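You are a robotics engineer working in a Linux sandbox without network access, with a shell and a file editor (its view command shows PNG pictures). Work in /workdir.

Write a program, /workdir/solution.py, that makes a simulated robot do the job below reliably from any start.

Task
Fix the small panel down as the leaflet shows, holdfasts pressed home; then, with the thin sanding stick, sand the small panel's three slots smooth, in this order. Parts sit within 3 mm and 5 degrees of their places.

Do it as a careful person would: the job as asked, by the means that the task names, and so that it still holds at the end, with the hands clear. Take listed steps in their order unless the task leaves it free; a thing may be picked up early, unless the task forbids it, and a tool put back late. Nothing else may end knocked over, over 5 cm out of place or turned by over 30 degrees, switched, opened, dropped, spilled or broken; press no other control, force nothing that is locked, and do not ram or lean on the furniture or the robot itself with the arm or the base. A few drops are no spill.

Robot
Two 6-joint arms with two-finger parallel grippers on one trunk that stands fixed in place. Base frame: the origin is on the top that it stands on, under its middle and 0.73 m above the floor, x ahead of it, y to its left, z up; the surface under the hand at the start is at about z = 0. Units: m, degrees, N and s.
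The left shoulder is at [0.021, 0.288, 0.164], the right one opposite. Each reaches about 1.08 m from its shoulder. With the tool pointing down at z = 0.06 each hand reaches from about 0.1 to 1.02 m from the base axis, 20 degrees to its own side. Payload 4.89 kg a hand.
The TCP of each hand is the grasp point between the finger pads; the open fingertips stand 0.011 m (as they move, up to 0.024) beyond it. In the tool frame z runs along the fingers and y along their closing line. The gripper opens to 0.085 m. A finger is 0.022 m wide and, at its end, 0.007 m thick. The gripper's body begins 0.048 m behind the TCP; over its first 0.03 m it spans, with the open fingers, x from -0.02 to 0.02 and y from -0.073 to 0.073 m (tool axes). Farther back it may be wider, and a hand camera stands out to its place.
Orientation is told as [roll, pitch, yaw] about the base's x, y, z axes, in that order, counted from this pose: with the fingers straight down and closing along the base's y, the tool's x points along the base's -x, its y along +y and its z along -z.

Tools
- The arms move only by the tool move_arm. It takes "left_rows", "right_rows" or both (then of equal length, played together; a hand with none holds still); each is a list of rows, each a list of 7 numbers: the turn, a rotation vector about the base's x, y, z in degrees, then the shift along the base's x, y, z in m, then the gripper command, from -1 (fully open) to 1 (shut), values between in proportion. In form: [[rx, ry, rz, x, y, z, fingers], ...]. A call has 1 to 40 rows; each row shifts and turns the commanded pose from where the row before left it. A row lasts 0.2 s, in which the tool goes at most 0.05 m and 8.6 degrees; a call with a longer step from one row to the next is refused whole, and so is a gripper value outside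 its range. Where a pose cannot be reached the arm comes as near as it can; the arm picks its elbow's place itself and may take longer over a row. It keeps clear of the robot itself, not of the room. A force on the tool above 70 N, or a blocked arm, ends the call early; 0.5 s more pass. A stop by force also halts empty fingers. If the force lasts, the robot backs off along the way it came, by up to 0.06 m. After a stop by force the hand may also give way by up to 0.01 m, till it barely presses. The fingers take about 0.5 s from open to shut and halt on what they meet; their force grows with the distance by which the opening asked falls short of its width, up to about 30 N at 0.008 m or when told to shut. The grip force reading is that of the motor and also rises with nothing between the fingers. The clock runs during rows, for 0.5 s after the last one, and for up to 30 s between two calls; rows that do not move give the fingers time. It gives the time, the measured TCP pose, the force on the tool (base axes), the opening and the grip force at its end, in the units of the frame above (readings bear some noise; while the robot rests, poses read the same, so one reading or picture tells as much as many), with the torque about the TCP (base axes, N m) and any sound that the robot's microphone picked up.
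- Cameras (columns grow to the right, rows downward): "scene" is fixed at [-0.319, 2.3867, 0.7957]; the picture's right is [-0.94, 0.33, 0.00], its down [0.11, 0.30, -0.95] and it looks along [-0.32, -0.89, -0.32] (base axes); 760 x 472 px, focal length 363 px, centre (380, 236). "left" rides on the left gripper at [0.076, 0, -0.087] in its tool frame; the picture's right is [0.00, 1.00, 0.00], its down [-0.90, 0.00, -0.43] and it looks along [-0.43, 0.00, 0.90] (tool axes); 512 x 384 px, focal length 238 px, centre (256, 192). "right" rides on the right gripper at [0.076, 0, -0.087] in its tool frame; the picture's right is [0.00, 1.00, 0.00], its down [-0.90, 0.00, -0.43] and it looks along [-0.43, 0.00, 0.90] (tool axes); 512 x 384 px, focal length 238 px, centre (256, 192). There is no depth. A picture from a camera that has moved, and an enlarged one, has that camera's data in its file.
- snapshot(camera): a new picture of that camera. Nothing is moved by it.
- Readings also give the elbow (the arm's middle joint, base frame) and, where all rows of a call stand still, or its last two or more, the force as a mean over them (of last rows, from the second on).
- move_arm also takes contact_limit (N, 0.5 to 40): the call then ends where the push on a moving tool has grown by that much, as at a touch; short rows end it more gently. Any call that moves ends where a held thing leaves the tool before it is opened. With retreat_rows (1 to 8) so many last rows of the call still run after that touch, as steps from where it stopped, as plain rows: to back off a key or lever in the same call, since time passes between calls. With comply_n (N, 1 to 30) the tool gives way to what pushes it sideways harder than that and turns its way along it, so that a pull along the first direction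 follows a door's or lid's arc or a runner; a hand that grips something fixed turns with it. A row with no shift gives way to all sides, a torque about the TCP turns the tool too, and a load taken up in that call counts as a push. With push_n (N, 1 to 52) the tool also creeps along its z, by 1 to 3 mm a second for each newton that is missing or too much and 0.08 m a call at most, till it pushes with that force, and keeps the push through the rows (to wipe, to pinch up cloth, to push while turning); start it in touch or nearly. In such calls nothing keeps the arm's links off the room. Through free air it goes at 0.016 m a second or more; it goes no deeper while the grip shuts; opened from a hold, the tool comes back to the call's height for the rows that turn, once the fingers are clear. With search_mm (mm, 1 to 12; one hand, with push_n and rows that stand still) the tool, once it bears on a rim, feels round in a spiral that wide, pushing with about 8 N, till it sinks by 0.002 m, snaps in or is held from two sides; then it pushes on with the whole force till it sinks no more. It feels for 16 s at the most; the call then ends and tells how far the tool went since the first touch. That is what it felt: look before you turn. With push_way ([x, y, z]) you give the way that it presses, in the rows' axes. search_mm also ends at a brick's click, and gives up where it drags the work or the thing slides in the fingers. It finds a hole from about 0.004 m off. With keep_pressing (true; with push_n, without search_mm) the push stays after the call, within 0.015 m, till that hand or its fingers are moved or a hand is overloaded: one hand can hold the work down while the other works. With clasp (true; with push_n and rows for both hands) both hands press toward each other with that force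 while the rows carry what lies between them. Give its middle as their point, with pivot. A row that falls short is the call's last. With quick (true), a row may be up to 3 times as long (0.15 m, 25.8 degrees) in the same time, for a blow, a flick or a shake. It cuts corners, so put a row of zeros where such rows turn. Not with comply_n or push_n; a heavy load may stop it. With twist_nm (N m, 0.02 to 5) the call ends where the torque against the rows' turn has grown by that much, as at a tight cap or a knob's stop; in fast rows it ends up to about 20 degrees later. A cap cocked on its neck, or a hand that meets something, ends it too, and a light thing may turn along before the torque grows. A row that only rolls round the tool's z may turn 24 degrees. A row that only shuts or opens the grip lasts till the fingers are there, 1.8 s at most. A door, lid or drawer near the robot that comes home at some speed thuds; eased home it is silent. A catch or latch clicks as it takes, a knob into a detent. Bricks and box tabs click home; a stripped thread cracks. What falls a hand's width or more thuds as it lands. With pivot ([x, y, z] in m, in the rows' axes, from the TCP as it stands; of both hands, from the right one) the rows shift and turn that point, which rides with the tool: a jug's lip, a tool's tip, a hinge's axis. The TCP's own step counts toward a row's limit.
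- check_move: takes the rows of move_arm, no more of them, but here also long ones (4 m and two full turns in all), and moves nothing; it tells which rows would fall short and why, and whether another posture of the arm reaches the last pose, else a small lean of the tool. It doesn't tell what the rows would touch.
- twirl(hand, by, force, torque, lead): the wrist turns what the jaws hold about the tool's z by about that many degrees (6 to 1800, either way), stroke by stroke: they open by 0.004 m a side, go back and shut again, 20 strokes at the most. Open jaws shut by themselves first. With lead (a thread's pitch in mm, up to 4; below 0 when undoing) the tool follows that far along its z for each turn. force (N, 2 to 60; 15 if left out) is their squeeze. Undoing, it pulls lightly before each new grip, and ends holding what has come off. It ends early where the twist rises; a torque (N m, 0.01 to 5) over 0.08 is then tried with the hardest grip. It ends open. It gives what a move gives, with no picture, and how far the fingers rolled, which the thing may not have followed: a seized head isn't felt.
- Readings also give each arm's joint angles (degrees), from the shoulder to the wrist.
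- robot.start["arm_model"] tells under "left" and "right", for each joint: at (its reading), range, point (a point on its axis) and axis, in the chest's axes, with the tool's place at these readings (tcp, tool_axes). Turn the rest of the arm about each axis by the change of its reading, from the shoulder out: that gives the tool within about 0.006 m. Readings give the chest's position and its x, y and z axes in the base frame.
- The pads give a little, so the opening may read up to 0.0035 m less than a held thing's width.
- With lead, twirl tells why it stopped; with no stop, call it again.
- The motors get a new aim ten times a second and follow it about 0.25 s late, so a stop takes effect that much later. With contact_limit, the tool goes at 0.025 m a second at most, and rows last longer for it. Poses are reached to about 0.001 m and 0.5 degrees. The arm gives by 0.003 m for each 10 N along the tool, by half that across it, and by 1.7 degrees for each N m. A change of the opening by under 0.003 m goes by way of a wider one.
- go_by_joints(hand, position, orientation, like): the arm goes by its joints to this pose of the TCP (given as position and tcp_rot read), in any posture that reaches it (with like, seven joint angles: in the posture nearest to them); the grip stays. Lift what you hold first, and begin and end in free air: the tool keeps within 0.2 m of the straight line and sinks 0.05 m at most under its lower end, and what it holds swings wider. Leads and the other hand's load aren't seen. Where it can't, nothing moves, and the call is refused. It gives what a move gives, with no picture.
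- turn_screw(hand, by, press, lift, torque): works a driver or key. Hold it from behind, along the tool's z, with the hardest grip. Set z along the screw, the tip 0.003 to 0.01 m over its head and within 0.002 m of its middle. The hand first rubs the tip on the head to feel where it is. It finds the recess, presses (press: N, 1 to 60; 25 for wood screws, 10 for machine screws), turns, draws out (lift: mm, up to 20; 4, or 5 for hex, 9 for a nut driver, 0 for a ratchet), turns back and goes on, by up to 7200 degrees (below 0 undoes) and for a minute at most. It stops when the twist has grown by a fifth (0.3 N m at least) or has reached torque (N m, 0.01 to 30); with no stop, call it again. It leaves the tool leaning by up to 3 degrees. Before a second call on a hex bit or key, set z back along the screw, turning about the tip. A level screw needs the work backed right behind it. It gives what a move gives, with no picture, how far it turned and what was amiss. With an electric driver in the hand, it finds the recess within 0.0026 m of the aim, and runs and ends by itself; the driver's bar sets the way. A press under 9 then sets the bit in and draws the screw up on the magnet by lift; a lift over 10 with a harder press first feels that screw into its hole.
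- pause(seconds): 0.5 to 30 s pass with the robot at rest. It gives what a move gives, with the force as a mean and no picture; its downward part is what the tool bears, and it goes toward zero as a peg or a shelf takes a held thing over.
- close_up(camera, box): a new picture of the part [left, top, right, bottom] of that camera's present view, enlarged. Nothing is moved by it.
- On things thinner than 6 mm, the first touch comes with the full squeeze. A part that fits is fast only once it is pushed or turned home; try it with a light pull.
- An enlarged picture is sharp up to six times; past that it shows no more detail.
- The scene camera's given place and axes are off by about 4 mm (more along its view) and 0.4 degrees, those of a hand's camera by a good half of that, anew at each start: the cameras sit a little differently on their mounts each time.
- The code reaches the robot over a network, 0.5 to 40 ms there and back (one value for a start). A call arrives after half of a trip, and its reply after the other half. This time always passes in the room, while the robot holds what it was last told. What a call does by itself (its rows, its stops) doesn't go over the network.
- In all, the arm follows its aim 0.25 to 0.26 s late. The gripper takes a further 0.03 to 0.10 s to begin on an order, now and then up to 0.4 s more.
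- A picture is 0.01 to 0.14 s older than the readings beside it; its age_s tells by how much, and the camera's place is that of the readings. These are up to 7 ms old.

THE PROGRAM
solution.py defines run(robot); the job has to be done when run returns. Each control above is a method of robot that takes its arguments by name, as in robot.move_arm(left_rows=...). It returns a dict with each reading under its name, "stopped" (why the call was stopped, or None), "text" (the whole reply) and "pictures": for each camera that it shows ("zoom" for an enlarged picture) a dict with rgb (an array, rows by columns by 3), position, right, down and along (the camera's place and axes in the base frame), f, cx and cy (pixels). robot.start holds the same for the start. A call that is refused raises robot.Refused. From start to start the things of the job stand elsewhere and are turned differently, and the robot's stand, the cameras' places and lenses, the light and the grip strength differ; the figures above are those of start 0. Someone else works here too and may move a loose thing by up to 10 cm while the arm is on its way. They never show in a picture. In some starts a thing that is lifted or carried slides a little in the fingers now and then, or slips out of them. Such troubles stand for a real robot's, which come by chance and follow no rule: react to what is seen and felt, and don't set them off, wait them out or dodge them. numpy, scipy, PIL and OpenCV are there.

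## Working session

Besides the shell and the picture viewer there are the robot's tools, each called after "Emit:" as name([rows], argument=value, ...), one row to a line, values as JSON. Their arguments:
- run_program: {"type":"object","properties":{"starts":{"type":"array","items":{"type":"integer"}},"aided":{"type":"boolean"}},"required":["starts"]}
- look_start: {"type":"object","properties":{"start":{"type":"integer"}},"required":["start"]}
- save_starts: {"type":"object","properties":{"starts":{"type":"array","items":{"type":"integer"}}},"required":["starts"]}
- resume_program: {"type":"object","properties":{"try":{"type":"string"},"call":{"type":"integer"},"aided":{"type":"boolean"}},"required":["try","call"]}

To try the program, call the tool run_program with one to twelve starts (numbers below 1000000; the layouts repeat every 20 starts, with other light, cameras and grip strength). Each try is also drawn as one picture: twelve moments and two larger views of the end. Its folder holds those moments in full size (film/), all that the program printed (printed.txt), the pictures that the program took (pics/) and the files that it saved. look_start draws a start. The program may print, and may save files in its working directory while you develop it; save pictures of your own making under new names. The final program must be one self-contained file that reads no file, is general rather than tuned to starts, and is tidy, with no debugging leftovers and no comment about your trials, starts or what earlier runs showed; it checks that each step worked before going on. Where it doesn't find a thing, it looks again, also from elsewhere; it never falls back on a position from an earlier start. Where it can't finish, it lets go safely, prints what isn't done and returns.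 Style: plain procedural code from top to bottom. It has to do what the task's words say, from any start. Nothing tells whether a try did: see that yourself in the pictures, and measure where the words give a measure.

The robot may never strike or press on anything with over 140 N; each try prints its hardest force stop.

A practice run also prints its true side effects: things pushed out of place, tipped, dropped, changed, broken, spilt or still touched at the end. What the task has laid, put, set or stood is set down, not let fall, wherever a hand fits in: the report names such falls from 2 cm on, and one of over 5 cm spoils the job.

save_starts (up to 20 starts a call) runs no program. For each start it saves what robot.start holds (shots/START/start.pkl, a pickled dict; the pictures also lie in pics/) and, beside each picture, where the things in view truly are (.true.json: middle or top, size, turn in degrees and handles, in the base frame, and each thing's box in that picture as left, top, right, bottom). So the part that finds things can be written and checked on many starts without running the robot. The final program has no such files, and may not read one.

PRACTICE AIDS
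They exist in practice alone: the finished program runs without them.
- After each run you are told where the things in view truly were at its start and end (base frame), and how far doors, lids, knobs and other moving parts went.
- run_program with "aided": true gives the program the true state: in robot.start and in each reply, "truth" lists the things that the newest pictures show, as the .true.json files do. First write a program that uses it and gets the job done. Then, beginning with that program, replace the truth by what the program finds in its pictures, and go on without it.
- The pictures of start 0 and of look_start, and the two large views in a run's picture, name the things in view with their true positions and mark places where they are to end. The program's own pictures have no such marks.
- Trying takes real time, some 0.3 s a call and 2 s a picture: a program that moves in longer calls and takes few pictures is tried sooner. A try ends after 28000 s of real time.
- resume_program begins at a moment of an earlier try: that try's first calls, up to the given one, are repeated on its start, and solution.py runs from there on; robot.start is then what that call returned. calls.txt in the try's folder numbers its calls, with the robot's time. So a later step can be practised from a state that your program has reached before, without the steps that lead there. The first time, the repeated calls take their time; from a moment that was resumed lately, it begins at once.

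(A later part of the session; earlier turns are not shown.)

```bash
cd /workdir && cat src/1_shapes.py src/3_vision.py | head -c 29000
```

```text
"""Fix the small panel down on the base board as the leaflet shows, then sand its three slots.

Poses are 4 x 4 matrices in the base frame; lengths are in metres, angles in degrees.
"""
import itertools
from contextlib import suppress

import cv2
import numpy as np
from scipy.ndimage import gaussian_filter, gaussian_filter1d, map_coordinates, maximum_filter, uniform_filter1d
from scipy.optimize import least_squares
from scipy.spatial import ConvexHull
from scipy.spatial.transform import Rotation

HANDS = ("left", "right")
SIDE = {"left": 1, "right": -1}
OTHER = {"left": "right", "right": "left"}
S = {}  # what the program knows: robot, newest readings, camera mounts, things, loads


# ---------------------------------------------------------------- poses

def shift(x=0.0, y=0.0, z=0.0):
    pose = np.eye(4)
    pose[:3, 3] = x, y, z
    return pose


def turn(x=0.0, y=0.0, z=0.0):
    """Pose for a rotation vector in degrees."""
    pose = np.eye(4)
    pose[:3, :3] = Rotation.from_rotvec([x, y, z], degrees=True).as_matrix()
    return pose


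def inverse(pose):
    return np.linalg.inv(pose)


def apply(pose, points):
    return np.asarray(points, float) @ pose[:3, :3].T + pose[:3, 3]


def unit(vector):
    return np.asarray(vector, float) / np.linalg.norm(vector)


def heading(pose):
    return np.degrees(np.arctan2(pose[1, 0], pose[0, 0]))


def difference(a, b):
    """Rotation vector and shift, in base axes, that lead from pose a to pose b."""
    return Rotation.from_matrix(b[:3, :3] @ a[:3, :3].T).as_rotvec(degrees=True), b[:3, 3] - a[:3, 3]


def apart(a, b):
    """Distance and angle between two poses."""
    angle, way = difference(a, b)
    return np.linalg.norm(way), np.linalg.norm(angle)


DOWN = turn(y=180)  # fingers straight down, closing along y
GOLDEN_ANGLE = np.pi * (3 - np.sqrt(5))  # in radians; steps of it spread points evenly round a centre


# ---------------------------------------------------------------- shapes, as lists of convex parts

def box(xs, ys, zs):
    return np.array(list(itertools.product(xs, ys, zs)), float)


def rod(start, end, radius, end_radius=None):
    start, end = np.array(start, float), np.array(end, float)
    along = unit(end - start)
    across = unit(np.cross(along, [0, 1, 0]))
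    angles = np.arange(16)[:, None] * np.pi / 8
    ring = np.cos(angles) * across + np.sin(angles) * np.cross(along, across)
    return np.vstack([start + radius * ring, end + (end_radius or radius) * ring])


# The board's frame lies in its top, x pointing away from the robot. Blocks and panel have their
# origin in the middle of their underside; a holdfast and the stick at their lower tip.
BOARD_HEIGHT, BLOCK_HEIGHT, PANEL_HEIGHT, STAND_HEIGHT = 0.025, 0.05, 0.02, 0.05
PINS = [(x, y) for x in (-0.07, 0.03) for y in (-0.109, 0.109)]
SCREWS = [(x, y) for x in (-0.105, 0.105) for y in (-0.155, 0.155)]
HOLES = [(0.0818, -0.099), (0.0818, 0.099)]
WORK_X = -0.02
SLOTS, SLOT_HALF_WIDTH, SLOT_HALF_LENGTH = (-0.066, 0.0, 0.066), 0.011, 0.0425
SHANK_LENGTH, SHANK_RADIUS, PAD_HEIGHT = 0.123, 0.0065, 0.091
HOOK = np.array([(0, 0, 0.1135), (-0.016, 0, 0.115), (-0.031, 0, 0.1095), (-0.04, 0, 0.098)])
BALANCE = {"holdfast": 0.072, "stick": 0.108}  # they balance about this far from their tips
STICK_LENGTH, PAPER_LENGTH, PAPER_RADIUS = 0.2, 0.09, 0.0067
STAND_HOLES = [(-0.075, 0.012), (0.0, 0.012), (0.07, 0.012)]

PARTS = {
    "board": [box((-0.12, 0.12), (-0.17, 0.17), (-BOARD_HEIGHT, 0))]
             + [rod((x, y, 0), (x, y, 0.02), 0.006) for x, y in PINS],
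    "block": [box((-0.08, 0.08), (-0.028, 0.028), (0, BLOCK_HEIGHT)),
              np.vstack([box((-0.042, 0.042), (0.012, 0.028), (BLOCK_HEIGHT, 0.059)),
                         box((-0.039, 0.039), (0.0155, 0.0245), (0.064,))])],
    "panel": [box((s * 0.0425, s * 0.0805), (-0.135, 0.135), (0, PANEL_HEIGHT)) for s in (-1, 1)]
             + [box((s * 0.0495, s * 0.0735), (-0.159, 0.159), (0.005, 0.015)) for s in (-1, 1)]
             + [box((-0.0425, 0.0425), (y - 0.022, y + 0.022), (0, PANEL_HEIGHT))
                for y in (-0.099, -0.033, 0.033, 0.099)],
    "holdfast": [np.vstack([rod((0, 0, 0), (0, 0, 0.004), 0.0045, SHANK_RADIUS),
                            rod((0, 0, 0.12), (0, 0, SHANK_LENGTH), SHANK_RADIUS, 0.0045)]),
                 *[rod(start, end, 0.005) for start, end in zip(HOOK, HOOK[1:])],
                 box((-0.053, -0.029), (-0.01, 0.01), (PAD_HEIGHT, PAD_HEIGHT + 0.005))],
    "stick": [box((-0.009, 0.009), (-0.0075, 0.0075), (PAPER_LENGTH, STICK_LENGTH)),
              rod((0, 0, 0), (0, 0, PAPER_LENGTH), PAPER_RADIUS)],
    "stand": [box((-0.1, 0.1), (-0.045, 0.045), (0, STAND_HEIGHT))],
    "leaflet": [np.vstack([box((-0.0965, 0.0965), (-0.21, 0.21), (0,)), box((0.057,), (-0.21, 0.21), (0.265,))])],
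}
FACES = {kind: [np.unique(ConvexHull(part).equations.round(6), axis=0) for part in parts]
         for kind, parts in PARTS.items()}


def kind_of(name):
    return name.split()[0]


def depth_outside(kind, points):
    """How far points, in a thing's own frame, lie outside it."""
    return np.min([(points @ faces[:, :3].T + faces[:, 3]).max(-1) for faces in FACES[kind]], axis=0)


def skin(kind):
    """Points spread over a thing's surface, and some in its core."""
    corners = np.vstack(PARTS[kind])
    axes = [np.linspace(a, b, int((b - a) / 0.012) + 2) for a, b in zip(corners.min(0), corners.max(0))]
    grid = box(*axes)
    shanks = [np.linspace(part[:16].mean(0), part[-16:].mean(0), 12) for part in PARTS[kind] if len(part) >= 32]
    return np.vstack([corners, grid[abs(depth_outside(kind, grid)) < 0.002], [part.mean(0) for part in PARTS[kind]]] + shanks)


def top_face(pose):
    """The turn about a block's length, in quarters, that names its uppermost face: 0 if it stands upright."""
    return max((0, 90, 180, 270), key=lambda angle: (pose @ turn(x=angle))[2, 2])


SKIN = {kind: skin(kind) for kind in PARTS}


# ---------------------------------------------------------------- pictures

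# For each kind: weights on log red, green and blue that make it stand out, and its usual contrast in them.
# Only differences within one picture are used, so exposure and colour cast drop out.
TINTS = {"board": ((0, 2, -1), 0.45), "block": ((1, -1.6, 0.6), 0.11), "panel": ((1, 0, -1), 0.4),
         "holdfast": ((-1.5, 0, 0.5), 0.55), "stick": ((1, 0, -1), 0.25), "stand": ((0.5, 0.5, 0), 0.5),
         "paper": ((1, -1.6, 0.6), 0.22), "wood": ((0.5, 0.5, 0), 0.7), "leaflet": ((0, 0, 1), 0.25)}
# Dark round marks on a thing: x, y, z, radius.
MARKS = {"board": [(x, y, 0.0005, 0.0041) for x, y in SCREWS] + [(x, y, 0, 0.0077) for x, y in HOLES],
         "stand": [(x, y, STAND_HEIGHT, 0.0085) for x, y in STAND_HOLES]}


def tint_of(kind, colours):
    weights, contrast = TINTS[kind]
    return colours @ np.float32(weights) / contrast


def camera_frame(hand, raw):
    """A picture's camera pose. Its place is taken from the tool's reading, which is the truer one."""
    pose = shift(*apply(tool_pose(hand), CAMERA_AT))
    pose[:3, :3] = Rotation.from_matrix(np.column_stack([raw["right"], raw["down"], raw["along"]])).as_matrix()
    return pose


def camera_pose(picture):
    return picture["given"] @ S["mount"][picture["hand"]]


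def project(picture, points, camera=None):
    local = apply(inverse(camera_pose(picture) if camera is None else camera), points)
    return local[..., :2] / np.maximum(local[..., 2:], 0.005) * picture["f"] + picture["centre"]


def sample(image, pixels):
    pixels = np.asarray(pixels, np.float32)
    return cv2.remap(image, pixels[..., 0], pixels[..., 1], cv2.INTER_LINEAR, borderValue=0)


def pixel_rays(picture):
    """Rays of unit depth through every fourth pixel, in the camera's frame."""
    height, width = picture["log"].shape[:2]
    pixels = np.dstack(np.meshgrid(np.arange(1.5, width, 4), np.arange(1.5, height, 4)))
    return np.dstack([(pixels - picture["centre"]) / picture["f"], np.ones(pixels.shape[:2])])


def prepare(hand, raw):
    """A picture's log colours and camera, and a mask of the pixels that the robot does not fill."""
    picture = {"hand": hand, "given": camera_frame(hand, raw), "f": raw["f"], "centre": np.array([raw["cx"], raw["cy"]]) - 0.5,
               "log": np.log(cv2.GaussianBlur(raw["rgb"].astype(np.float32), (0, 0), 0.6) + 8)}
    rays = pixel_rays(picture)
    rays /= np.linalg.norm(rays, axis=2, keepdims=True)
    balls = np.vstack([robot_balls(h, 0.0) for h in HANDS] + [MAST])
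    centres = apply(inverse(camera_pose(picture)), balls[:, :3])
    tangents = (centres ** 2).sum(1) - (balls[:, 3] + 0.0015) ** 2
    ahead = (tangents > 0) & (centres[:, 2] > 0.015)
    free = ~(rays @ centres[ahead].T > np.sqrt(tangents[ahead])).any(2)
    picture["free"] = cv2.resize(free.astype(np.float32), raw["rgb"].shape[1::-1])
    return picture


def look(hand, points=None):
    """A picture from a hand's camera, enlarged to the given points if there are any."""
    if points is not None:
        lens = S["lens"][hand]
        pixels = project(lens, points, tool_pose(hand) @ lens["on tool"])
        low, high = np.clip([pixels.min(0), pixels.max(0)], 0, 2 * lens["centre"])
        size = np.array([4, 3]) * int(max(((high - low + 12) / [4, 3]).max(), 22))
        if size[0] < 1.7 * lens["centre"][0]:
            corner = np.clip((low + high - size) / 2, 0, 2 * lens["centre"] - size).astype(int)
            reply = call("close_up", camera=hand, box=[*map(int, corner), *map(int, corner + size)])
            return prepare(hand, reply["pictures"]["zoom"])
    return prepare(hand, call("snapshot", camera=hand)["pictures"][hand])


def corners(name, pose, margin=0.012):
    points = np.vstack(PARTS[kind_of(name)])
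    return apply(pose, box(*zip(points.min(0) - margin, points.max(0) + margin)))


# ---------------------------------------------------------------- fitting a shape to pictures

def outline(kind, pose, picture, spacing=6.0):
    """Points of a thing's outline in a picture (in its own frame) and the outward directions in the picture."""
    points, normals, hulls = [], [], []
    for part in PARTS[kind][:1 if kind == "board" else None]:
        pixels = project(picture, apply(pose, part))
        hull = cv2.convexHull(pixels.astype(np.float32), returnPoints=False)[:, 0]
        edges = pixels[np.roll(hull, -1)] - pixels[hull]
        lengths = np.linalg.norm(edges, axis=1)
        outward = edges[:, ::-1] * [1, -1] / np.maximum(lengths, 1e-9)[:, None]
        hulls.append((outward, (outward * pixels[hull]).sum(1)))
        ends = np.cumsum(lengths)
        places = np.linspace(0, ends[-1], int(min(ends[-1] / spacing, 250)) + 1, endpoint=False) + 0.5
        edge = np.searchsorted(ends, places) % len(hull)
        share = 1 - (ends[edge] - places)[:, None] / np.maximum(lengths[edge, None], 1e-9)
        points.append((1 - share) * part[hull[edge]] + share * part[np.roll(hull, -1)[edge]])
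        normals.append(outward[edge])
    points, normals = np.vstack(points), np.vstack(normals)
    beyond = project(picture, apply(pose, points)) + 3 * normals
    bare = np.all([(beyond @ outward.T - offsets).max(1) > 1 for outward, offsets in hulls], axis=0) & (kind != "stand")
    points, normals = [points[bare]], [normals[bare]]
    angles = np.arange(16) * np.pi / 8
    filled = kind == "stand" and not S["stick taken"]  # the stick stands in the first hole
    for x, y, z, radius in MARKS.get(kind, ())[filled:]:
        points.append(np.column_stack([x + radius * np.cos(angles), y + radius * np.sin(angles), np.full(16, z)]))
        pixels = project(picture, apply(pose, points[-1]))
        inward = (np.roll(pixels, 1, axis=0) - np.roll(pixels, -1, axis=0))[:, ::-1] * [-1, 1]
        normals.append(inward / np.linalg.norm(inward, axis=1, keepdims=True))
    return np.vstack(points), np.vstack(normals)


def first_hit(name, points, eye):
    """The share of the way from the eye to each point at which another thing is met; 1 where none is."""
    shares = np.ones(len(points))
    loads = [(S["load"][hand][0], load_pose(hand)) for hand in HANDS if S["load"][hand]]
    for other, pose in [*S["things"].items(), *loads]:
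        if other != name and kind_of(other) != "holdfast":
            for faces in FACES[kind_of(other)]:
                near, far = (apply(inverse(pose), p) @ faces[:, :3].T + faces[:, 3] + 0.002 for p in (eye, points))
                cut = near / (near - far + 1e-12)
                enters, leaves = np.where(far < near, cut, 0).max(1), np.where(far > near, cut, 1).min(1)
                shares = np.where(enters < leaves, np.minimum(shares, enters), shares)
    return shares


def hidden(name, points, eye):
    return first_hit(name, points, eye) < 0.99


def find_edges(name, pose, picture, reach):
    """Looks across the expected outline for the thing's edge. Gives the outline points that are in view,
    their directions, the edge pixels, whether each is a clear edge, and metres per pixel."""
    kind = kind_of(name)
    points, normals = outline(kind, pose, picture)
    world = apply(pose, points)
    pixels, scale = project(picture, world), apply(inverse(camera_pose(picture)), world)[:, 2] / picture["f"]
    if not len(points):
        return points, normals, pixels, np.zeros(0, bool), scale
    seen = (sample(picture["free"], pixels[:, None] + [[-4], [0], [4]] * normals[:, None]).min(1) > 0.99) & (scale > 0)
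    seen &= ~hidden(name, world, camera_pose(picture)[:3, 3])
    points, normals, pixels, scale = points[seen], normals[seen], pixels[seen], scale[seen]
    if not len(points):
        return points, normals, pixels, np.zeros(0, bool), scale
    span = np.clip(reach / scale, 2.0, 40.0)[:, None]
    steps = np.arange(-int(span.max()) - 4, int(span.max()) + 4.1, 0.5)
    across = pixels[:, None] + steps[:, None] * normals[:, None]
    colours = np.mean([sample(picture["log"], across + side * normals[:, None, ::-1] * [1, -1]) for side in (-1.2, 0, 1.2)], 0)
    outwards = -gaussian_filter1d(colours, 3.0, axis=1, order=1) * 8
    fall = tint_of(kind, outwards)
    if kind == "stick":  # its bare wood is paler than the panel, and stands out from the board only by its shadow
        wood = np.maximum(abs(fall), tint_of("wood", outwards))
        fall = np.where(points[:, 2:] < PAPER_LENGTH + 0.0005, tint_of("paper", outwards), wood)
    sharp = np.linalg.norm(gaussian_filter1d(np.exp(colours), 1.6, axis=1, order=1), axis=2)
    usable = (abs(steps) <= span) & (sample(picture["free"], across) > 0.99)
    merit = np.clip(fall, 0, 0.6) * sharp * usable
    peak = np.clip((merit * (1.3 - abs(steps) / span)).argmax(1), 1, len(steps) - 2)
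    rows = np.arange(len(points))
    before, top, after = (sharp[rows, peak + k] for k in (-1, 0, 1))
    offset = steps[peak] + np.clip(0.25 * (after - before) / np.maximum(2 * top - before - after, 1e-6), -0.5, 0.5)
    return points, normals, pixels + offset[:, None] * normals, (fall[rows, peak] > 0.25) & (merit[rows, peak] > 0), scale


def nudge(numbers):
    return shift(*numbers[3:6]) @ turn(*numbers[:3])


def fit(name, pose, pictures, give, reach=0.008, pivot=None, calibrate=False):
    """Moves a pose until the thing's outline lies on the edges in the pictures. give tells how freely it may
    turn about and shift along the axes of pivot. Returns the pose and the share of the outline that agrees."""
    pivot = shift(*corners(name, pose).mean(0)) if pivot is None else pivot
    start, mounts = inverse(pivot) @ pose, dict(S["mount"])
    give = np.concatenate([give] + [[0.5] * 3 + [0.004] * 3] * (2 * calibrate) + [[0.3]])  # last: blur, in pixels
    numbers = np.zeros(len(give))

    def misses(scaled):
        moved = pivot @ nudge(scaled * give) @ start
        errors = [scaled * 0.6]
        for picture, (points, normals, edges, clear, _) in zip(pictures, found):
            camera = picture["given"] @ mounts[picture["hand"]]
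            if calibrate:
                camera = camera @ nudge((scaled * give)[6 + 6 * HANDS.index(picture["hand"]):])
            miss = ((project(picture, apply(moved, points[clear]), camera) - edges[clear]) * normals[clear]).sum(1)
            miss += scaled[-1] * give[-1]
            errors.append(np.sign(miss) * np.sqrt(np.log1p((miss / softness) ** 2)) * softness)
        return np.concatenate(errors)

    for share, softness in ((1.0, 4.0), (0.6, 2.0), (0.3, 1.0), (0.15, 0.6)):
        found = [find_edges(name, pose, picture, reach * share) for picture in pictures]
        numbers = least_squares(misses, numbers, max_nfev=12).x
        pose = pivot @ nudge(numbers * give) @ start
        for k, hand in enumerate(HANDS[:2 * calibrate]):
            S["mount"][hand] = mounts[hand] @ nudge((numbers * give)[6 + 6 * k:])
    return pose, agreement(name, pose, pictures)


# How far outside its outline a thing's edge is seen, and within what. Shade makes dark things look wider, light ones narrower.
EDGE_TOLERANCE = {"holdfast": (0.00075, 0.00175), "stick": (-0.00075, 0.00175), "leaflet": (0, 0.005)}


def agreement(name, pose, pictures):
    """The share of a thing's outline, as far as it is in view, that lies on clear edges.
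    What tells its place along its length (hook, paper, ends) counts as much as all the rest."""
    kind, good, places = kind_of(name), [], []
    offset, tolerance = EDGE_TOLERANCE.get(kind, (0, 0.001))
    for picture in pictures:
        points, normals, edges, clear, scale = find_edges(name, pose, picture, 2 * tolerance + 0.0005)
        miss = ((edges - project(picture, apply(pose, points))) * normals).sum(1) * scale
        good.append(clear & (abs(miss - offset) < np.maximum(1.2 * scale, tolerance)))
        places.append(points)
    good, places = np.concatenate(good), np.vstack(places)
    telling = {"holdfast": places[:, 0] < -0.01, "stick": places[:, 2] < PAPER_LENGTH,
               "block": (abs(places[:, 0]) > 0.079) & (abs(places[:, 1]) < 0.027)}.get(kind)
    if telling is not None and min(telling.sum(), (~telling).sum()) > 8:
        return np.sqrt(good[telling].mean() * good[~telling].sum() / ((~telling).sum() + 4))
    return good.sum() / (len(good) + 8)


def lip_outward(pose, pictures):
    """Of a block's two upright poses, the one whose lip lies on the sharper edges, and whether they clearly show a lip."""
    rim = np.vstack([np.linspace((-0.036, 0.012, 0.05), (0.036, 0.012, 0.05), 12),
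                     np.linspace((-0.036, 0.0155, 0.064), (0.036, 0.0155, 0.064), 12)]
                    + [np.linspace((x, 0.014, 0.056), (x, 0.021, 0.056), 6) for x in (-0.042, 0.042)])
    choices, scores, total = (pose, pose @ turn(z=180)), np.zeros(2), 0.0
    for picture in pictures:
        sight = unit(camera_pose(picture)[:3, 3] - pose[:3, 3])
        pixels = np.array([project(picture, apply(choice, rim)) for choice in choices])
        slopes = cv2.dilate(np.linalg.norm(np.gradient(picture["log"][..., 0]), axis=0), np.ones((3, 3)))
        weights = (sample(picture["free"], pixels).min(0) > 0.99) * (1 - (sight @ pose[:3, 1]) ** 2) ** 12
        scores += np.minimum(sample(slopes, pixels) / 0.15, 1) @ weights
        total += weights.sum()
    return choices[scores.argmax()], np.ptp(scores) > 0.42 * total


ON_BENCH = (0.01, 0.01, 10, 0.02, 0.02, 0.00001)
ANY_WAY = (8, 8, 10, 0.02, 0.02, 0.008)


def upright(pose, within=3.0):
    return pose[2, 2] > np.cos(np.radians(within))


def freedom(kind, pose):
    """How a thing may differ from a pose: a thing that stands flat can only slide and turn."""
    if kind == "stick" and upright(pose):
        return 1, 1, 3, 0.003, 0.003, 0.0005
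    return ON_BENCH if kind != "holdfast" and upright(pose, 0.5) else ANY_WAY


# ---------------------------------------------------------------- searching the bench

CELL = 0.003
MAP_X, MAP_Y, MAP_Z = np.arange(-0.09, 0.81, CELL), np.arange(-0.99, 0.75, CELL), np.arange(0.007, 0.23, 0.006)


def on_our_bench():
    return abs(MAP_Y - S["things"]["board"][1, 3]) < 0.64


def plan_view(kind, pictures, height):
    """How the kind's tint stands out on a level plane, averaged over the pictures that see each place."""
    places = np.dstack([*np.meshgrid(MAP_X, MAP_Y, indexing="ij"), np.full((len(MAP_X), len(MAP_Y)), height)])
    total, count = np.zeros(places.shape[:2], np.float32), np.zeros(places.shape[:2], np.float32)
    for picture in pictures:
        pixels = project(picture, places)
        sight = places - camera_pose(picture)[:3, 3]
        weight = (sample(picture["free"], pixels) > 0.99) * (sight[..., 2] ** 2 / (sight ** 2).sum(2)) ** 6
        tint = tint_of(kind, picture["log"])
        tint -= np.median(tint[picture["free"] > 0.99])
        total += weight * sample(tint if kind == "stand" else np.maximum(tint, 0), pixels)
        count += weight
    return np.where(count > 0.003, total / np.maximum(count, 1e-6), np.nan).astype(np.float32)


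def probes(kind):
    """Pairs of places just inside and just outside the outline of a thing that stands flat, seen from above."""
    if kind == "leaflet":
        return [((-0.087, y), (-0.106, y)) for y in np.linspace(-0.2, 0.2, 24)]
    above = {"hand": "left", "given": shift(z=10) @ turn(x=180) @ inverse(S["mount"]["left"]), "f": 1e4, "centre": np.zeros(2)}
    points, normals = outline(kind, np.eye(4), above, 14 if kind == "block" else 30)
    inner = 0.005 if kind == "stand" else 0.006
    return [(point - inner * normal, point + 0.008 * normal) for point, normal in zip(points[:, :2], normals * [1, -1])]


def search_level(kind, pictures, level, height, headings, count):
    """The likeliest poses of a thing that stands flat at some level, with its outline at the given height."""
    view, margin = plan_view(kind, pictures, height), 75
    padded = np.pad(view, margin, constant_values=np.nan)
    best, best_heading = np.zeros(view.shape, np.float32), np.zeros(view.shape)
    pairs = np.array(probes(kind))
    for angle in headings:
        score = np.zeros(view.shape, np.float32)
        for pair in np.rint(pairs @ turn(z=angle)[:2, :2].T / CELL).astype(int) + margin:
            inside, outside = (padded[i:i + view.shape[0], j:j + view.shape[1]] for i, j in pair)
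            score += np.fmax(np.minimum(inside - outside, 1), -0.1)
        best_heading[score > best] = angle
        best = np.maximum(best, score)
    if kind not in ("board", "leaflet"):
        best *= on_our_bench()
    poses, gap_x, gap_y = [], 8, 25 if kind == "leaflet" else 8
    for _ in range(14):
        i, j = np.unravel_index(best.argmax(), best.shape)
        poses.append(shift(MAP_X[i], MAP_Y[j], level) @ turn(z=best_heading[i, j]))
        best[max(i - gap_x, 0):i + gap_x + 1, max(j - gap_y, 0):j + gap_y + 1] = 0
    return [pose for pose in poses if not taken(kind, pose, 0.018)][:count]


# Parts of things that look like streaks themselves: the slots and the leaflet's print.
STREAKY = {"panel": [box((-0.046, 0.046), (y - 0.014, y + 0.014), (PANEL_HEIGHT,)) for y in SLOTS], "leaflet": PARTS["leaflet"]}


def streak_volume(tint, pictures):
    """For a stack of level planes: how well the pictures agree that a thin streak of this tint passes through each place."""
    total, count = np.zeros((2, len(MAP_X), len(MAP_Y), len(MAP_Z)), np.float32)
    floor = np.dstack([*np.meshgrid(MAP_X, MAP_Y, indexing="ij"), np.zeros(total.shape[:2])])
    for picture in pictures:
        camera, size = camera_pose(picture), picture["free"].shape[::-1]
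        width = 21 if tint == "wood" else 15
        streaks = np.minimum(cv2.morphologyEx(tint_of(tint, picture["log"]), cv2.MORPH_TOPHAT, np.ones((width, width))), 1)
        rays = pixel_rays(picture)
        depth = first_hit("", apply(camera, rays.reshape(-1, 3)), camera[:3, 3]).reshape(rays.shape[:2])
        depth = cv2.resize(depth.astype(np.float32), size) * (picture["free"] > 0.99)
        for name, pose in S["things"].items():
            for part in STREAKY.get(kind_of(name), ()) if tint != "paper" or name != "panel" else ():
                cv2.fillConvexPoly(depth, cv2.convexHull(project(picture, apply(pose, part)).clip(-9999, 9999).astype(np.int32)), 0)
        local = apply(inverse(camera), floor).astype(np.float32)
        for level, height in enumerate(MAP_Z):
            places = local + np.float32(height * camera[2, :3])
            pixels = places[..., :2] * (picture["f"] / np.maximum(places[..., 2:], 0.05)) + np.float32(picture["centre"])
            seen = sample(depth, pixels) > np.maximum(places[..., 2], 0.05)
            total[..., level] += seen * sample(streaks, pixels)
            count[..., level] += seen
    return gaussian_filter(total / (count + 1.5), (0.7, 0.7, 0.5), mode="nearest") * on_our_bench()[:, None]


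# The straight parts of the thin things: tint, and how far from the tip each begins and ends.
STREAKS = {"holdfast": [("holdfast", 0, SHANK_LENGTH)], "stick": [("paper", 0, PAPER_LENGTH), ("wood", PAPER_LENGTH, STICK_LENGTH)]}


def search_space(kind, pictures, tint, begins, ends):
    """The likeliest poses of a holdfast or the stick that may lie or lean in any way. First a straight part
    is sought as a streak, then which end is which and where the hook points."""
    length = ends - begins
    volume = streak_volume(tint, pictures)
    corner, cell = np.array([MAP_X[0], MAP_Y[0], MAP_Z[0]]), np.array([CELL, CELL, MAP_Z[1] - MAP_Z[0]])

    def strength(points):
        values = map_coordinates(volume, np.moveaxis((points - corner) / cell, -1, 0), order=1, mode="nearest")
        return values * (points[..., 2] < MAP_Z[-1]) - (points[..., 2] < 0)

    peaks = np.argwhere((volume == maximum_filter(volume, 5)) & (volume > 0.1))
    peaks = peaks[np.argsort(-volume[tuple(peaks.T)])] * cell + corner
    for name, pose in S["things"].items():
        peaks = peaks[depth_outside(kind_of(name), apply(inverse(pose), peaks)) > 0.002]
    rises, bearings = np.linspace(0, 1, 900), np.arange(900) * GOLDEN_ANGLE
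    ways = np.column_stack([np.sqrt(1 - rises ** 2) * np.cos(bearings), np.sqrt(1 - rises ** 2) * np.sin(bearings), rises])
    steps, streaks = np.linspace(-length, length, 41), []
    for peak in peaks[:250]:
        scores = uniform_filter1d(strength(peak + steps[:, None, None] * ways), 21, axis=0)[10:31]
        step, way = np.unravel_index(scores.argmax(), scores.shape)
        streaks.append((scores.max(), peak + steps[step + 10] * ways[way], ways[way]))
    poses, tried = [], []
    for _, middle, way in sorted(streaks, key=lambda streak: -streak[0]):
        if len(poses) < 32 and all(np.linalg.norm(middle - there) > 0.02 or abs(way @ along) < 0.96 for there, along in tried):
            tried.append((middle, way))
            for along in (way, -way):
                pose = shift(*middle - along * (begins + ends) / 2) @ turn(z=np.degrees(np.arctan2(along[1], along[0]))) @ turn(y=np.degrees(np.arccos(along[2])))
                rolls = [pose @ turn(z=angle) for angle in (range(0, 360, 10) if kind == "holdfast" else [90])]
                pose = max(rolls, key=lambda rolled: strength(apply(rolled, HOOK)).sum())
                if (lying_flat(kind, pose) or supported(kind, pose, 0.025)) and not taken(kind, pose, 0.015):
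                    poses.append(pose)
    return poses


# For each kind: how many there may be, the least agreement, and the ways in which it stands flat, the usual
# one first: height of its origin, height of its outline and headings.
SOUGHT = {"board": (1, 0.5, [(BOARD_HEIGHT, BOARD_HEIGHT, range(-30, 31, 3))]),
          "leaflet": (2, 0.45, [(0, 0, range(-30, 31, 3))]),
          "stand": (1, 0.5, [(0, STAND_HEIGHT, range(0, 360, 4))]),
          "panel": (1, 0.6, [(z, z + PANEL_HEIGHT, range(0, 180, 3)) for z in (0, 0.03, 0.075)]),
          "block": (2, 0.5, [(z, z + BLOCK_HEIGHT, range(0, 180, 5)) for z in (0, 0.025, 0.04)]),
          "holdfast": (2, 0.68, []), "stick": (1, 0.55, [])}
LOOSE_KINDS = ("stand", "panel", "block", "holdfast", "stick")


def stick_home(stand):
    return stand @ shift(*STAND_HOLES[0], 0.008) @ turn(z=90)


# How the thin things lie on the bare bench: height of their axis, and their turn about it.
LYING = {"holdfast": [(SHANK_RADIUS, 83), (SHANK_RADIUS, -83)], "stick": [(0.0075, 90), (0.009, 0)]}


def lying_flat(kind, pose):
    """The poses in which a thin thing may lie on the bare bench, as far as they are close to this one."""
    along = shift(*apply(pose, (0, 0, BALANCE[kind]))[:2]) @ turn(z=heading(pose @ turn(y=-90))) @ turn(y=90) @ shift(z=-BALANCE[kind])
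    flats = [shift(z=height) @ along @ turn(z=angle) for height, angle in LYING[kind]]
    return [flat for flat in flats if abs(apply(pose, [(0, 0, 0), (0, 0, 0.12)])[:, 2] - flat[2, 3]).max() < 0.02]


def refit(name, guess, pictures):
    """Fits a thing to pictures. It is taken to lie flat unless a tilt agrees clearly better."""
    kind = kind_of(name)
    if kind == "leaflet":
        guess = fit(name, guess, pictures, ON_BENCH, 0.05)[0]
    pose, share = fit(name, guess, pictu
```

```bash
cd /workdir && cat src/1_shapes.py src/3_vision.py | tail -c +29001; cat sub.py; cat build.sh; cat dev/drop.py
```

```text
res, freedom(kind, guess), pivot=guess if kind == "stick" and upright(guess) else None)
    if kind in LYING:
        for flat, flat_share in sorted((fit(name, flat, pictures, ON_BENCH) for flat in lying_flat(kind, guess) or lying_flat(kind, pose)),
                                       key=lambda result: -result[1]):
            if flat_share > share - 0.12 and not taken(kind, flat, 0.003, name):
                return flat, flat_share
    if kind in ("block", "panel") and 0.15 < share < 0.75:
        tilted, tilted_share = fit(name, fit(name, pose, pictures, ANY_WAY, 0.016)[0], pictures, ANY_WAY)
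        pose, share = (tilted, tilted_share) if tilted_share > share + 0.1 else (pose, share)
    if kind == "panel" and 0.3 < share < 0.72:  # much of its outline also agrees when it is taken to lie one slot further
        others = [fit(name, pose @ shift(y=step), pictures, freedom(kind, pose)) for step in (SLOTS[0], SLOTS[2])]
        pose, share = max([(pose, share)] + others, key=lambda result: result[1])
    return pose, share


def fit_block(name, guess, pictures):
    """Fits a block of which it is not known which way up it is. It stands upright if its lip shows on top."""
    pose, has_lip = lip_outward(fit(name, guess, pictures, ON_BENCH)[0], pictures)
    pose, share = fit(name, pose, pictures, ON_BENCH)
    if share < 0.15 or has_lip and share > 0.75:
        return pose, share
    results = [(share + 0.2 * has_lip, pose, share)]
    pose = fit(name, fit(name, pose, pictures, ANY_WAY, 0.016)[0], pictures, ANY_WAY)[0]
    for rolls in ((0, 90, 165, 270), (60, 120, 180, 240, 300)):
        middle = shift(*apply(pose, (0, 0, BLOCK_HEIGHT / 2))) @ turn(z=heading(pose)) @ turn(y=-np.degrees(np.arcsin(pose[2, 0])))
        for flip, roll in itertools.product((0, 180), rolls):
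            pose, share = fit(name, middle @ turn(z=flip) @ turn(x=roll) @ shift(z=-BLOCK_HEIGHT / 2), pictures, ANY_WAY, 0.012)
            pose, has_lip = (pose, None) if top_face(pose) else lip_outward(pose, pictures)
            if apply(pose, SKIN["block"])[:, 2].min() > -0.004:
                results.append((share + {None: 0.03, True: 0.1, False: -0.1}[has_lip], pose, share))
        _, pose, share = max(results, key=lambda result: result[0])
        if not 0.55 < share < 0.92:
            break
    flat, flat_share = fit(name, shift(*pose[:2, 3], BOARD_HEIGHT * (pose[2, 3] > 0.012)) @ turn(z=heading(pose)), pictures, ON_BENCH)
    return (flat, flat_share) if upright(pose, 6) and flat_share > share - 0.1 else (pose, share - 0.1)


def supported(kind, pose, slack):
    """Whether a thing lies or stands on the bench or leans on a known thing, rather than hanging in the air.
    A holdfast may also be propped up on its tip and its pad."""
    points = apply(pose, SKIN[kind])
    low, high = points[:, 2].min(), points[:, 2].max()
    propped = kind == "holdfast" and apply(pose, [(0, 0, 0), PARTS[kind][-1].min(0) * [1, 0, 1]])[:, 2].max() < slack + 0.005
    standing = low < slack and upright(pose, 5)
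    return low > -slack and (high < 0.02 + slack or propped or standing or room_around(balls_at(points), ()) < slack)


def taken(kind, pose, depth, ignore=None):
    """Whether a thing of this pose would stand so deep inside a known one. Pins, holdfasts and the stick may stand in holes."""
    drilled = {"block": "board", "holdfast": "board", "stick": "stand"}.get(kind) if upright(pose, 10) else None
    return any(depth_outside(kind_of(name), apply(inverse(there) @ pose, SKIN[kind])).min() < -depth
               for name, there in S["things"].items() if name not in (drilled, ignore))


def guesses(kind, pictures):
    """Batches of poses in which a thing may be, the likeliest first."""
    if kind == "stick" and "stand" in S["things"]:
        yield [stick_home(S["things"]["stand"])]
    for way in SOUGHT[kind][2]:
        yield search_level(kind, pictures, *way, 8 if kind == "leaflet" else 4)
    for streak in STREAKS.get(kind, ()):
        poses = search_space(kind, pictures, *streak)
        yield from (poses[first:first + 16] for first in range(0, len(poses), 16))
    if kind == "holdfast":
        yield [seat @ turn(z=angle) for seat in free_seats(kind) for angle in range(0, 360, 20)]
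    if kind == "stick":
        yield [work_frame() @ shift(x, y, -BLOCK_HEIGHT) for x in np.linspace(-0.036, 0.036, 9) for y in SLOTS]


def find(kind, pictures, doubt=0.0):
    """Seeks the things of a kind that aren't known yet; doubt raises the agreement asked for. Tells whether all are known then."""
    wanted, least, _ = SOUGHT[kind]
    missing = [name for name in [kind, kind + " 2"][:wanted] if name not in S["things"]]
    for batch in guesses(kind, pictures) if missing else ():
        results = [(fit_block if kind == "block" else refit)(missing[0], pose, pictures) for pose in batch]
        if kind == "stand" and not S["stick taken"]:
            results = [(pose, np.sqrt(share * refit("stick", stick_home(pose), pictures)[1])) for pose, share in results]
        for pose, share in sorted(results, key=lambda result: -result[1]):
            # A clear match may overlap more: shapes such as the slots' round ends are only roughly known.
            slack = 0.015 if share > least + 0.15 and kind in ("stick", "panel") else 0.004
            log("  guess", kind, round(share, 2), taken(kind, pose, slack), corners(kind, pose).mean(0))
            if missing and share > least + doubt and not taken(kind, pose, slack) and (kind not in LYING or supported(kind, pose, 0.01)):
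                S["things"][missing.pop(0)] = pose
        if not missing:
            break
    return not missing
def sub(f,a,b,n=1):
    f='/workdir/'+f; s=open(f).read(); assert a in s,(f,a); open(f,'w').write(s.replace(a,b) if n==0 else s.replace(a,b,n))
def between(f,a,b,new):
    f='/workdir/'+f; s=open(f).read(); i=s.index(a); j=s.index(b,i+1) if b else len(s); open(f,'w').write(s[:i]+new+s[j:])
#!/bin/bash
# usage: build.sh [dev tail files...]   (no tails: final program, log lines stripped)
cd /workdir; cat src/*.py > core.py
if [ $# -eq 0 ]; then grep -v '^ *log(' core.py > solution.py; else cat core.py "$@" > solution.py; fi
echo 'log = lambda *a: None' >> core.py
python3 -c "import solution"


_play = play
_drop = {}
def play(hand, poses, rest=0, **options):
    """practice only: lets go of a carried thing now and then, to exercise the recovery"""
    if not _drop:
        _drop.update(rng=np.random.default_rng(int(abs(S["robot"].start["left_position"][0]) * 1e4 + S["robot"].start["pictures"]["left"]["rgb"].sum()) % 100000), left=5, per={})
    load = S["load"][hand]
    if load and not options and len(poses) >= 6 and _drop["left"] and not S["load"][OTHER[hand]]:
        kind = kind_of(load[0])
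        if _drop["per"].get(kind, 0) < 2 and _drop["rng"].random() < {"block": 0.45, "panel": 0.55, "holdfast": 0.14, "stick": 0.14}[kind]:
            _drop["left"] -= 1; _drop["per"][kind] = _drop["per"].get(kind, 0) + 1
            cut = int(_drop["rng"].integers(2, len(poses)))
            _play(hand, poses[:cut])
            log("DROP", load[0], load_pose(hand)[:3, 3])
            S["opening"][hand] = WIDTH[kind] + 0.012
            _play(hand, [tool_pose(hand)], rest=3)
            if tool_pose(hand)[2, 3] < 0.2:
                _play(hand, line(tool_pose(hand), shift(z=0.07) @ tool_pose(hand)))
            S["opening"][hand] = 0.0
            _play(hand, [tool_pose(hand)], rest=3)
            return {"stopped": "DROPPED"}
    return _play(hand, poses, rest, **options)
```

```bash
cd /workdir && ls; ls -d */028* 2>/dev/null | head; cat lv.sh; grep -n -B12 -A8 "stopped" $(ls -d */028_start34)/dev.txt | cut -c1-330 | head -80
```

```text
base.py
blk.sh
build.sh
core.py
dbg.py
dev
ds.py
e1.py
e10.py
e11.py
e12.py
e13.py
e14.py
e15.py
e16.py
e17.py
e18.py
e19.py
e2.py
e20.py
e21.py
e22.py
e23.py
e24.py
e25.py
e26.py
e27.py
e28.py
e29.py
e3.py
e30.py
e31.py
e32.py
e33.py
e34.py
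e4.py
e5.py
e6.py
e7.py
e8.py
e9.py
fake.py
lg.py
lv.sh
mont.py
o1.txt
o2.txt
obs.pkl
off.py
pics
plan.py
pm.py
pv.py
rect.py
runs
sh.py
shots
solution.py
src
src_old1
src_old2
src_old3
src_old4
src_old5
src_old6
src_old7
src_old8
start0
state.sh
sub.py
sv.py
t10.py
t11.py
t12.py
t13.py
t14.py
t15.py
t16.py
t17.py
t18.py
t19.py
t2.py
t20.py
t21.py
t22.py
t23.py
t24.py
t25.py
t26.py
t27.py
t28.py
t29.py
t3.py
t30.py
t31.py
t32.py
t33.py
t34.py
t35.py
t36.py
t37.py
t38.py
t39.py
t4.py
t40.py
t41.py
t42.py
t43.py
t44.py
t45.py
t46.py
t47.py
t48.py
t49.py
t5.py
t6.py
t7.py
t8.py
t9.py
th.py
tr.sh
v
vw.py
runs/028_start30
runs/028_start34
runs/028_start39
runs/028_start42
runs/028_start43
runs/028_start45
runs/028_start48
runs/028_start51
runs/028_start52
runs/028_start55
#!/bin/bash
# lv.sh run_start from [to] [all]: log view without plain moves
f=$(ls -d /workdir/runs/$1* | head -1)/dev.txt
awk -F'[][]' -v a=$2 -v b=${3:-99999} '{if ($0 ~ /^\[[0-9]+\]/) n=$2} n>=a && n<=b' $f | if [ -z "$4" ]; then grep -v "guess\|\] travel\|confirm\|\] things" | grep -v "^.[0-9]*.  *\(left\|right\) [0-9]* {.*} .*w [0-9.]* *$"; else cat; fi | sed 's/array//g;s/np.float64//g;s/; the commanded pose[^'"'"']*//;s/the force on the tool changed by as much as was asked/contact/;s/  */ /g;s/[()]//g' | cut -c1-220
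167-[120]     left 3 {} [0.324  0.1096 0.072 ] F [ 0.7 -0.2 -0.3] w 0.0746 
168-[121]     left 3 {} [0.3243 0.11   0.0721] F [ 0.4  0.6 -0.4] w 0.0746 
169-[122] before closing 0.96
170-[123]     left 4 {} [0.324  0.1102 0.0723] F [-0.2  0.6 -0.2] w 0.0561 
171-[125]     left 5 {} [0.3247 0.1103 0.0981] F [-0.4  0.7 -3.6] w 0.0561 
172-[126] in hand block 2 0.93 (array([ 0.1497,  0.4576, -0.0739]), array([-0.0004,  0.0004, -0.0005]))
173-[127] travel left [0.3149 0.2064 0.1177] margin 0.03 rows 3 top 0.11770601576798367 ends 0.04931839208874579 0.04999999746632298
174-[128]     left 5 {} [0.3138 0.2058 0.1168] F [-0.6  0.3 -3.3] w 0.0561 
175-[129] in hand block 2 0.95 (array([ 0.2437, -0.0851,  0.0827]), array([0.    , 0.0002, 0.0001]))
176-[131]     left 3 {} [0.315  0.2068 0.102 ] F [ 0.3  0.2 -3.1] w 0.0561 
177-[132]     left 3 {} [0.315  0.2067 0.1003] F [-0.1  0.3 -3.3] w 0.0561 
178-[133]     left 3 {} [0.3149 0.2066 0.1005] F [ 0.4 -0.4 -3.4] w 0.0561 
179:[135]     left 10 {'contact_limit': 10.0} [0.3148 0.2056 0.0724] F [ 0.   0.4 -3.2] w 0.0561 ["stopped in row 8 (left hand): the force on the tool changed by as much as was asked; the commanded pose now lies on the row's line, as far along as the tool got"]
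180-[135] lowered (array([ 0.1719, -0.055 , -0.019 ]), array([-0.0001, -0.0007, -0.0002]))
181-[136]     left 7 {'push_n': 15, 'push_way': [0, 0, -1]} [0.3149 0.2056 0.0722] F [-8.3  2.  12.6] w 0.0561 
182-[136] pushed (array([ 0.1714,  0.045 , -0.0192]), array([-0.    , -0.0007, -0.0004]))
183-[137]     left 4 {} [0.3148 0.2056 0.0723] F [ 0.2 -0.1 -0.5] w 0.0741 
184-[139]     left 10 {} [0.315  0.2059 0.1566] F [-0.2 -0.7  0. ] w 0.0741 
185-[140]     left 4 {} [0.315  0.206  0.1566] F [-0.5  0.2 -0.4] w 0.085 
186-[141] check block 2 0.98 (array([ 0.0002, -0.001 ,  0.1624]), array([ 0.0002, -0.0004,  0.    ]))
187-[141] grasp ('holdfast', 'right', array([-0.1023, -0.2378, -0.9659]), array([-0.0029, -0.0233,  0.0657]), 0.034) 0.0099
--
201-[150]     right 3 {} [ 0.1622 -0.1484  0.1368] F [ 0.  -0.5  0.6] w 0.074 
202-[151]     right 3 {} [ 0.162  -0.1473  0.1368] F [ 0.2 -0.3  0. ] w 0.074 
203-[153]     right 20 {'contact_limit': 4.0} [ 0.1624 -0.1478  0.0476] F [0.  1.1 0.5] w 0.074 
204-[154]     right 3 {} [ 0.1624 -0.1487  0.0465] F [-0.5 -0.4  0. ] w 0.074 
205-[155]     right 3 {} [ 0.1635 -0.1479  0.0474] F [ 0.5  0.5 -0.1] w 0.074 
206-[156]     right 3 {} [ 0.1632 -0.148   0.0472] F [-0.5 -0.7  0.2] w 0.074 
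207-[157]     right 3 {} [ 0.1622 -0.1479  0.0464] F [ 0.9 -0.6 -0.2] w 0.074 
208-[158] before closing 0.97
209-[159]     right 4 {} [ 0.1622 -0.148   0.0465] F [1.1 0.  0.4] w 0.0561 
210-[161]     right 3 {} [ 0.1617 -0.1493  0.0561] F [ 0.4  0.6 -2.2] w 0.0561 
211-[162] in hand block 0.95 (array([0.4716, 0.1327, 0.0182]), array([-0.0002,  0.0004, -0.0002]))
212-[163] travel right [ 0.3157 -0.012   0.1166] margin 0.03 rows 30 top 0.13 ends 0.017916376136078726 0.04999999746632295
213:[164]     right 8 {} [ 0.1777 -0.1356  0.1303] F [-0.9  0.1  0.1] w 0.0 ['stopped in row 7 (right hand): the held thing left the tool; the commanded pose is now the measured one']
214-[164] DROP block [ 0.1777 -0.1355  0.0836]
215-[165]     right 4 {} [ 0.1777 -0.1356  0.1303] F [ 0.4  0.5 -0.2] w 0.0687 
216-[166]     right 4 {} [ 0.177  -0.1354  0.2004] F [-0.4  0.9  0.7] w 0.0687 
217-[167]     right 4 {} [ 0.177  -0.1353  0.2003] F [-1.5  0.9  0.8] w 0.0 
218-[167] TROUBLE the right hand did not get through: DROPPED
219-[168]     left 4 {} [0.3979 0.4799 0.3996] F [-0.2 -0.1  0.3] w 0.085 
220-[169]     right 4 {} [ 0.177  -0.1353  0.2002] F [-0.1 -0.7  0.4] w 0.0247 
221-[172]     right 21 {'contact_limit': 15.0} [ 0.1779 -0.1352  0.2885] F [ 0.1 -0.2  0.3] w 0.0247 
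--
272-[212]     right 3 {} [ 0.1677 -0.1374  0.0459] F [ 0.  -0.2  1.2] w 0.0745 
273-[213] before closing 0.97
274-[214]     right 4 {} [ 0.1677 -0.1376  0.046 ] F [0.1 0.  0. ] w 0.0561 
275-[216]     right 3 {} [ 0.1683 -0.1372  0.0562] F [-0.3  0.1 -2.7] w 0.0561 
276-[217] in hand block 0.95 (array([0.5836, 0.0083, 0.1261]), array([-0.0001, -0.0002, -0.0003]))
277-[218] travel right [ 0.3152 -0.012   0.1163] margin 0.03 rows 30 top 0.13 ends 0.01869393650192823 0.04999999746632295
278-[219]     right 32 {} [ 0.3133 -0.0128  0.116 ] F [-0.4 -0.8 -2.6] w 0.0561 
279-[220] in hand block 0.95 (array([-0.3005, -0.0732, -0.019 ]), array([-0.0001, -0.0003, -0.0002]))
280-[222]     right 3 {} [ 0.3159 -0.0118  0.0995] F [ 0.2 -0.6 -2.9] w 0.0561 
281-[223]     right 3 {} [ 0.3159 -0.012   0.0997] F [-1.1  0.2 -2.9] w 0.0561 
282-[224]     right 3 {} [ 0.3148 -0.0119  0.0996] F [ 0.4  0.8 -3. ] w 0.0561 
283-[225]     right 3 {} [ 0.3158 -0.0127  0.0997] F [ 0.3 -0.4 -1.9] w 0.0561 
284:[227]     right 10 {'contact_limit': 10.0} [ 0.3155 -0.0122  0.0713] F [-0.3  0.  -2.5] w 0.0561 ["stopped in row 8 (right hand): the force on the tool changed by as much as was asked; the commanded pose now lies on the row's line, as far along as the tool got"]
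285-[227] lowered (array([-0.3593, -0.1854,  0.1074]), array([ 0.0004, -0.0006, -0.0001]))
286-[228]     right 7 {'push_n': 15, 'push_way': [0, 0, -1]} [ 0.3155 -0.0119  0.0711] F [-3.5 -2.2 10.1] w 0.0561 
287-[228] pushed (array([-0.6593, -0.1867,  0.1084]), array([ 0.0004, -0.0006, -0.0003]))
288-[229]     right 4 {} [ 0.3154 -0.0119  0.0711] F [ 0.7 -0.2 -0.8] w 0.0746 
289-[231]     right 10 {} [ 0.3153 -0.0125  0.1553] F [ 0.1 -0.9  0. ] w 0.0746 
290-[232]     right 4 {} [ 0.3153 -0.0125  0.1553] F [ 0.4 -0.1  1. ] w 0.0853 
291-[233] check block 0.98 (array([-0.0003,  0.0013,  0.1298]), array([0.0003, 0.    , 0.    ]))
292-[233] grasp ('holdfast', 'right', array([-0.1025, -0.2376, -0.9659]), array([-0.0029, -0.0233,  0.0657]), 0.034) 0.0098
--
305-[241]     left 3 {} [0.3456 0.4628 0.115 ] F [-0.1  0.2  0.3] w 0.0543 
306-[242]     left 3 {} [0.3455 0.462  0.1149] F [-0.3  0.4 -0.1] w 0.0543 
307-[244]     left 20 {'contact_limit': 4.0} [0.3472 0.4624 0.0252] F [ 0.   0.3 -0.4] w 0.0543 
308-[245]     left 3 {} [0.3458 0.4615 0.0251] F [ 0.1  0.3 -0.3] w 0.0543 
309-[246]     left 3 {} [0.3457 0.4625 0.0243] F [ 0.1  0.8 -0.5] w 0.0543 
310-[247]     left 3 {} [0.3456 0.4616 0.0252] F [ 0.3  0.4 -0.2] w 0.0543 
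311-[248]     left 3 {} [0.3446 0.4626 0.0252] F [ 0.4  0.4 -0.7] w 0.0543 
312-[249] before closing 0.83
313-[250]     left 4 {} [0.3447 0.4625 0.0254] F [ 0.3 -1.1  2.5] w 0.044 
314-[252]     left 5 {} [0.3445 0.463  0.0513] F [ 0.9  0.7 -6. ] w 0.044 
315-[253] in hand panel 0.84 (array([ 0.1143, -0.4738,  0.054 ]), array([-0.0007, -0.0007,  0.0008]))
316-[254] travel left [0.3161 0.0643 0.1443] margin 0.03 rows 17 top 0.14432742564217121 ends 0.013729661295200335 0.06199664377758271
317:[255]     left 19 {} [0.3689 0.3703 0.1333] F [-0.3  0.1  0.4] w 0.0 ['stopped in row 9 (left hand): the held thing left the tool; the commanded pose is now the measured one']
318:[255] TROUBLE the left hand did not get through: stopped in row 9 (left hand): the held thing left the tool; the commanded pose is now the measured one
```

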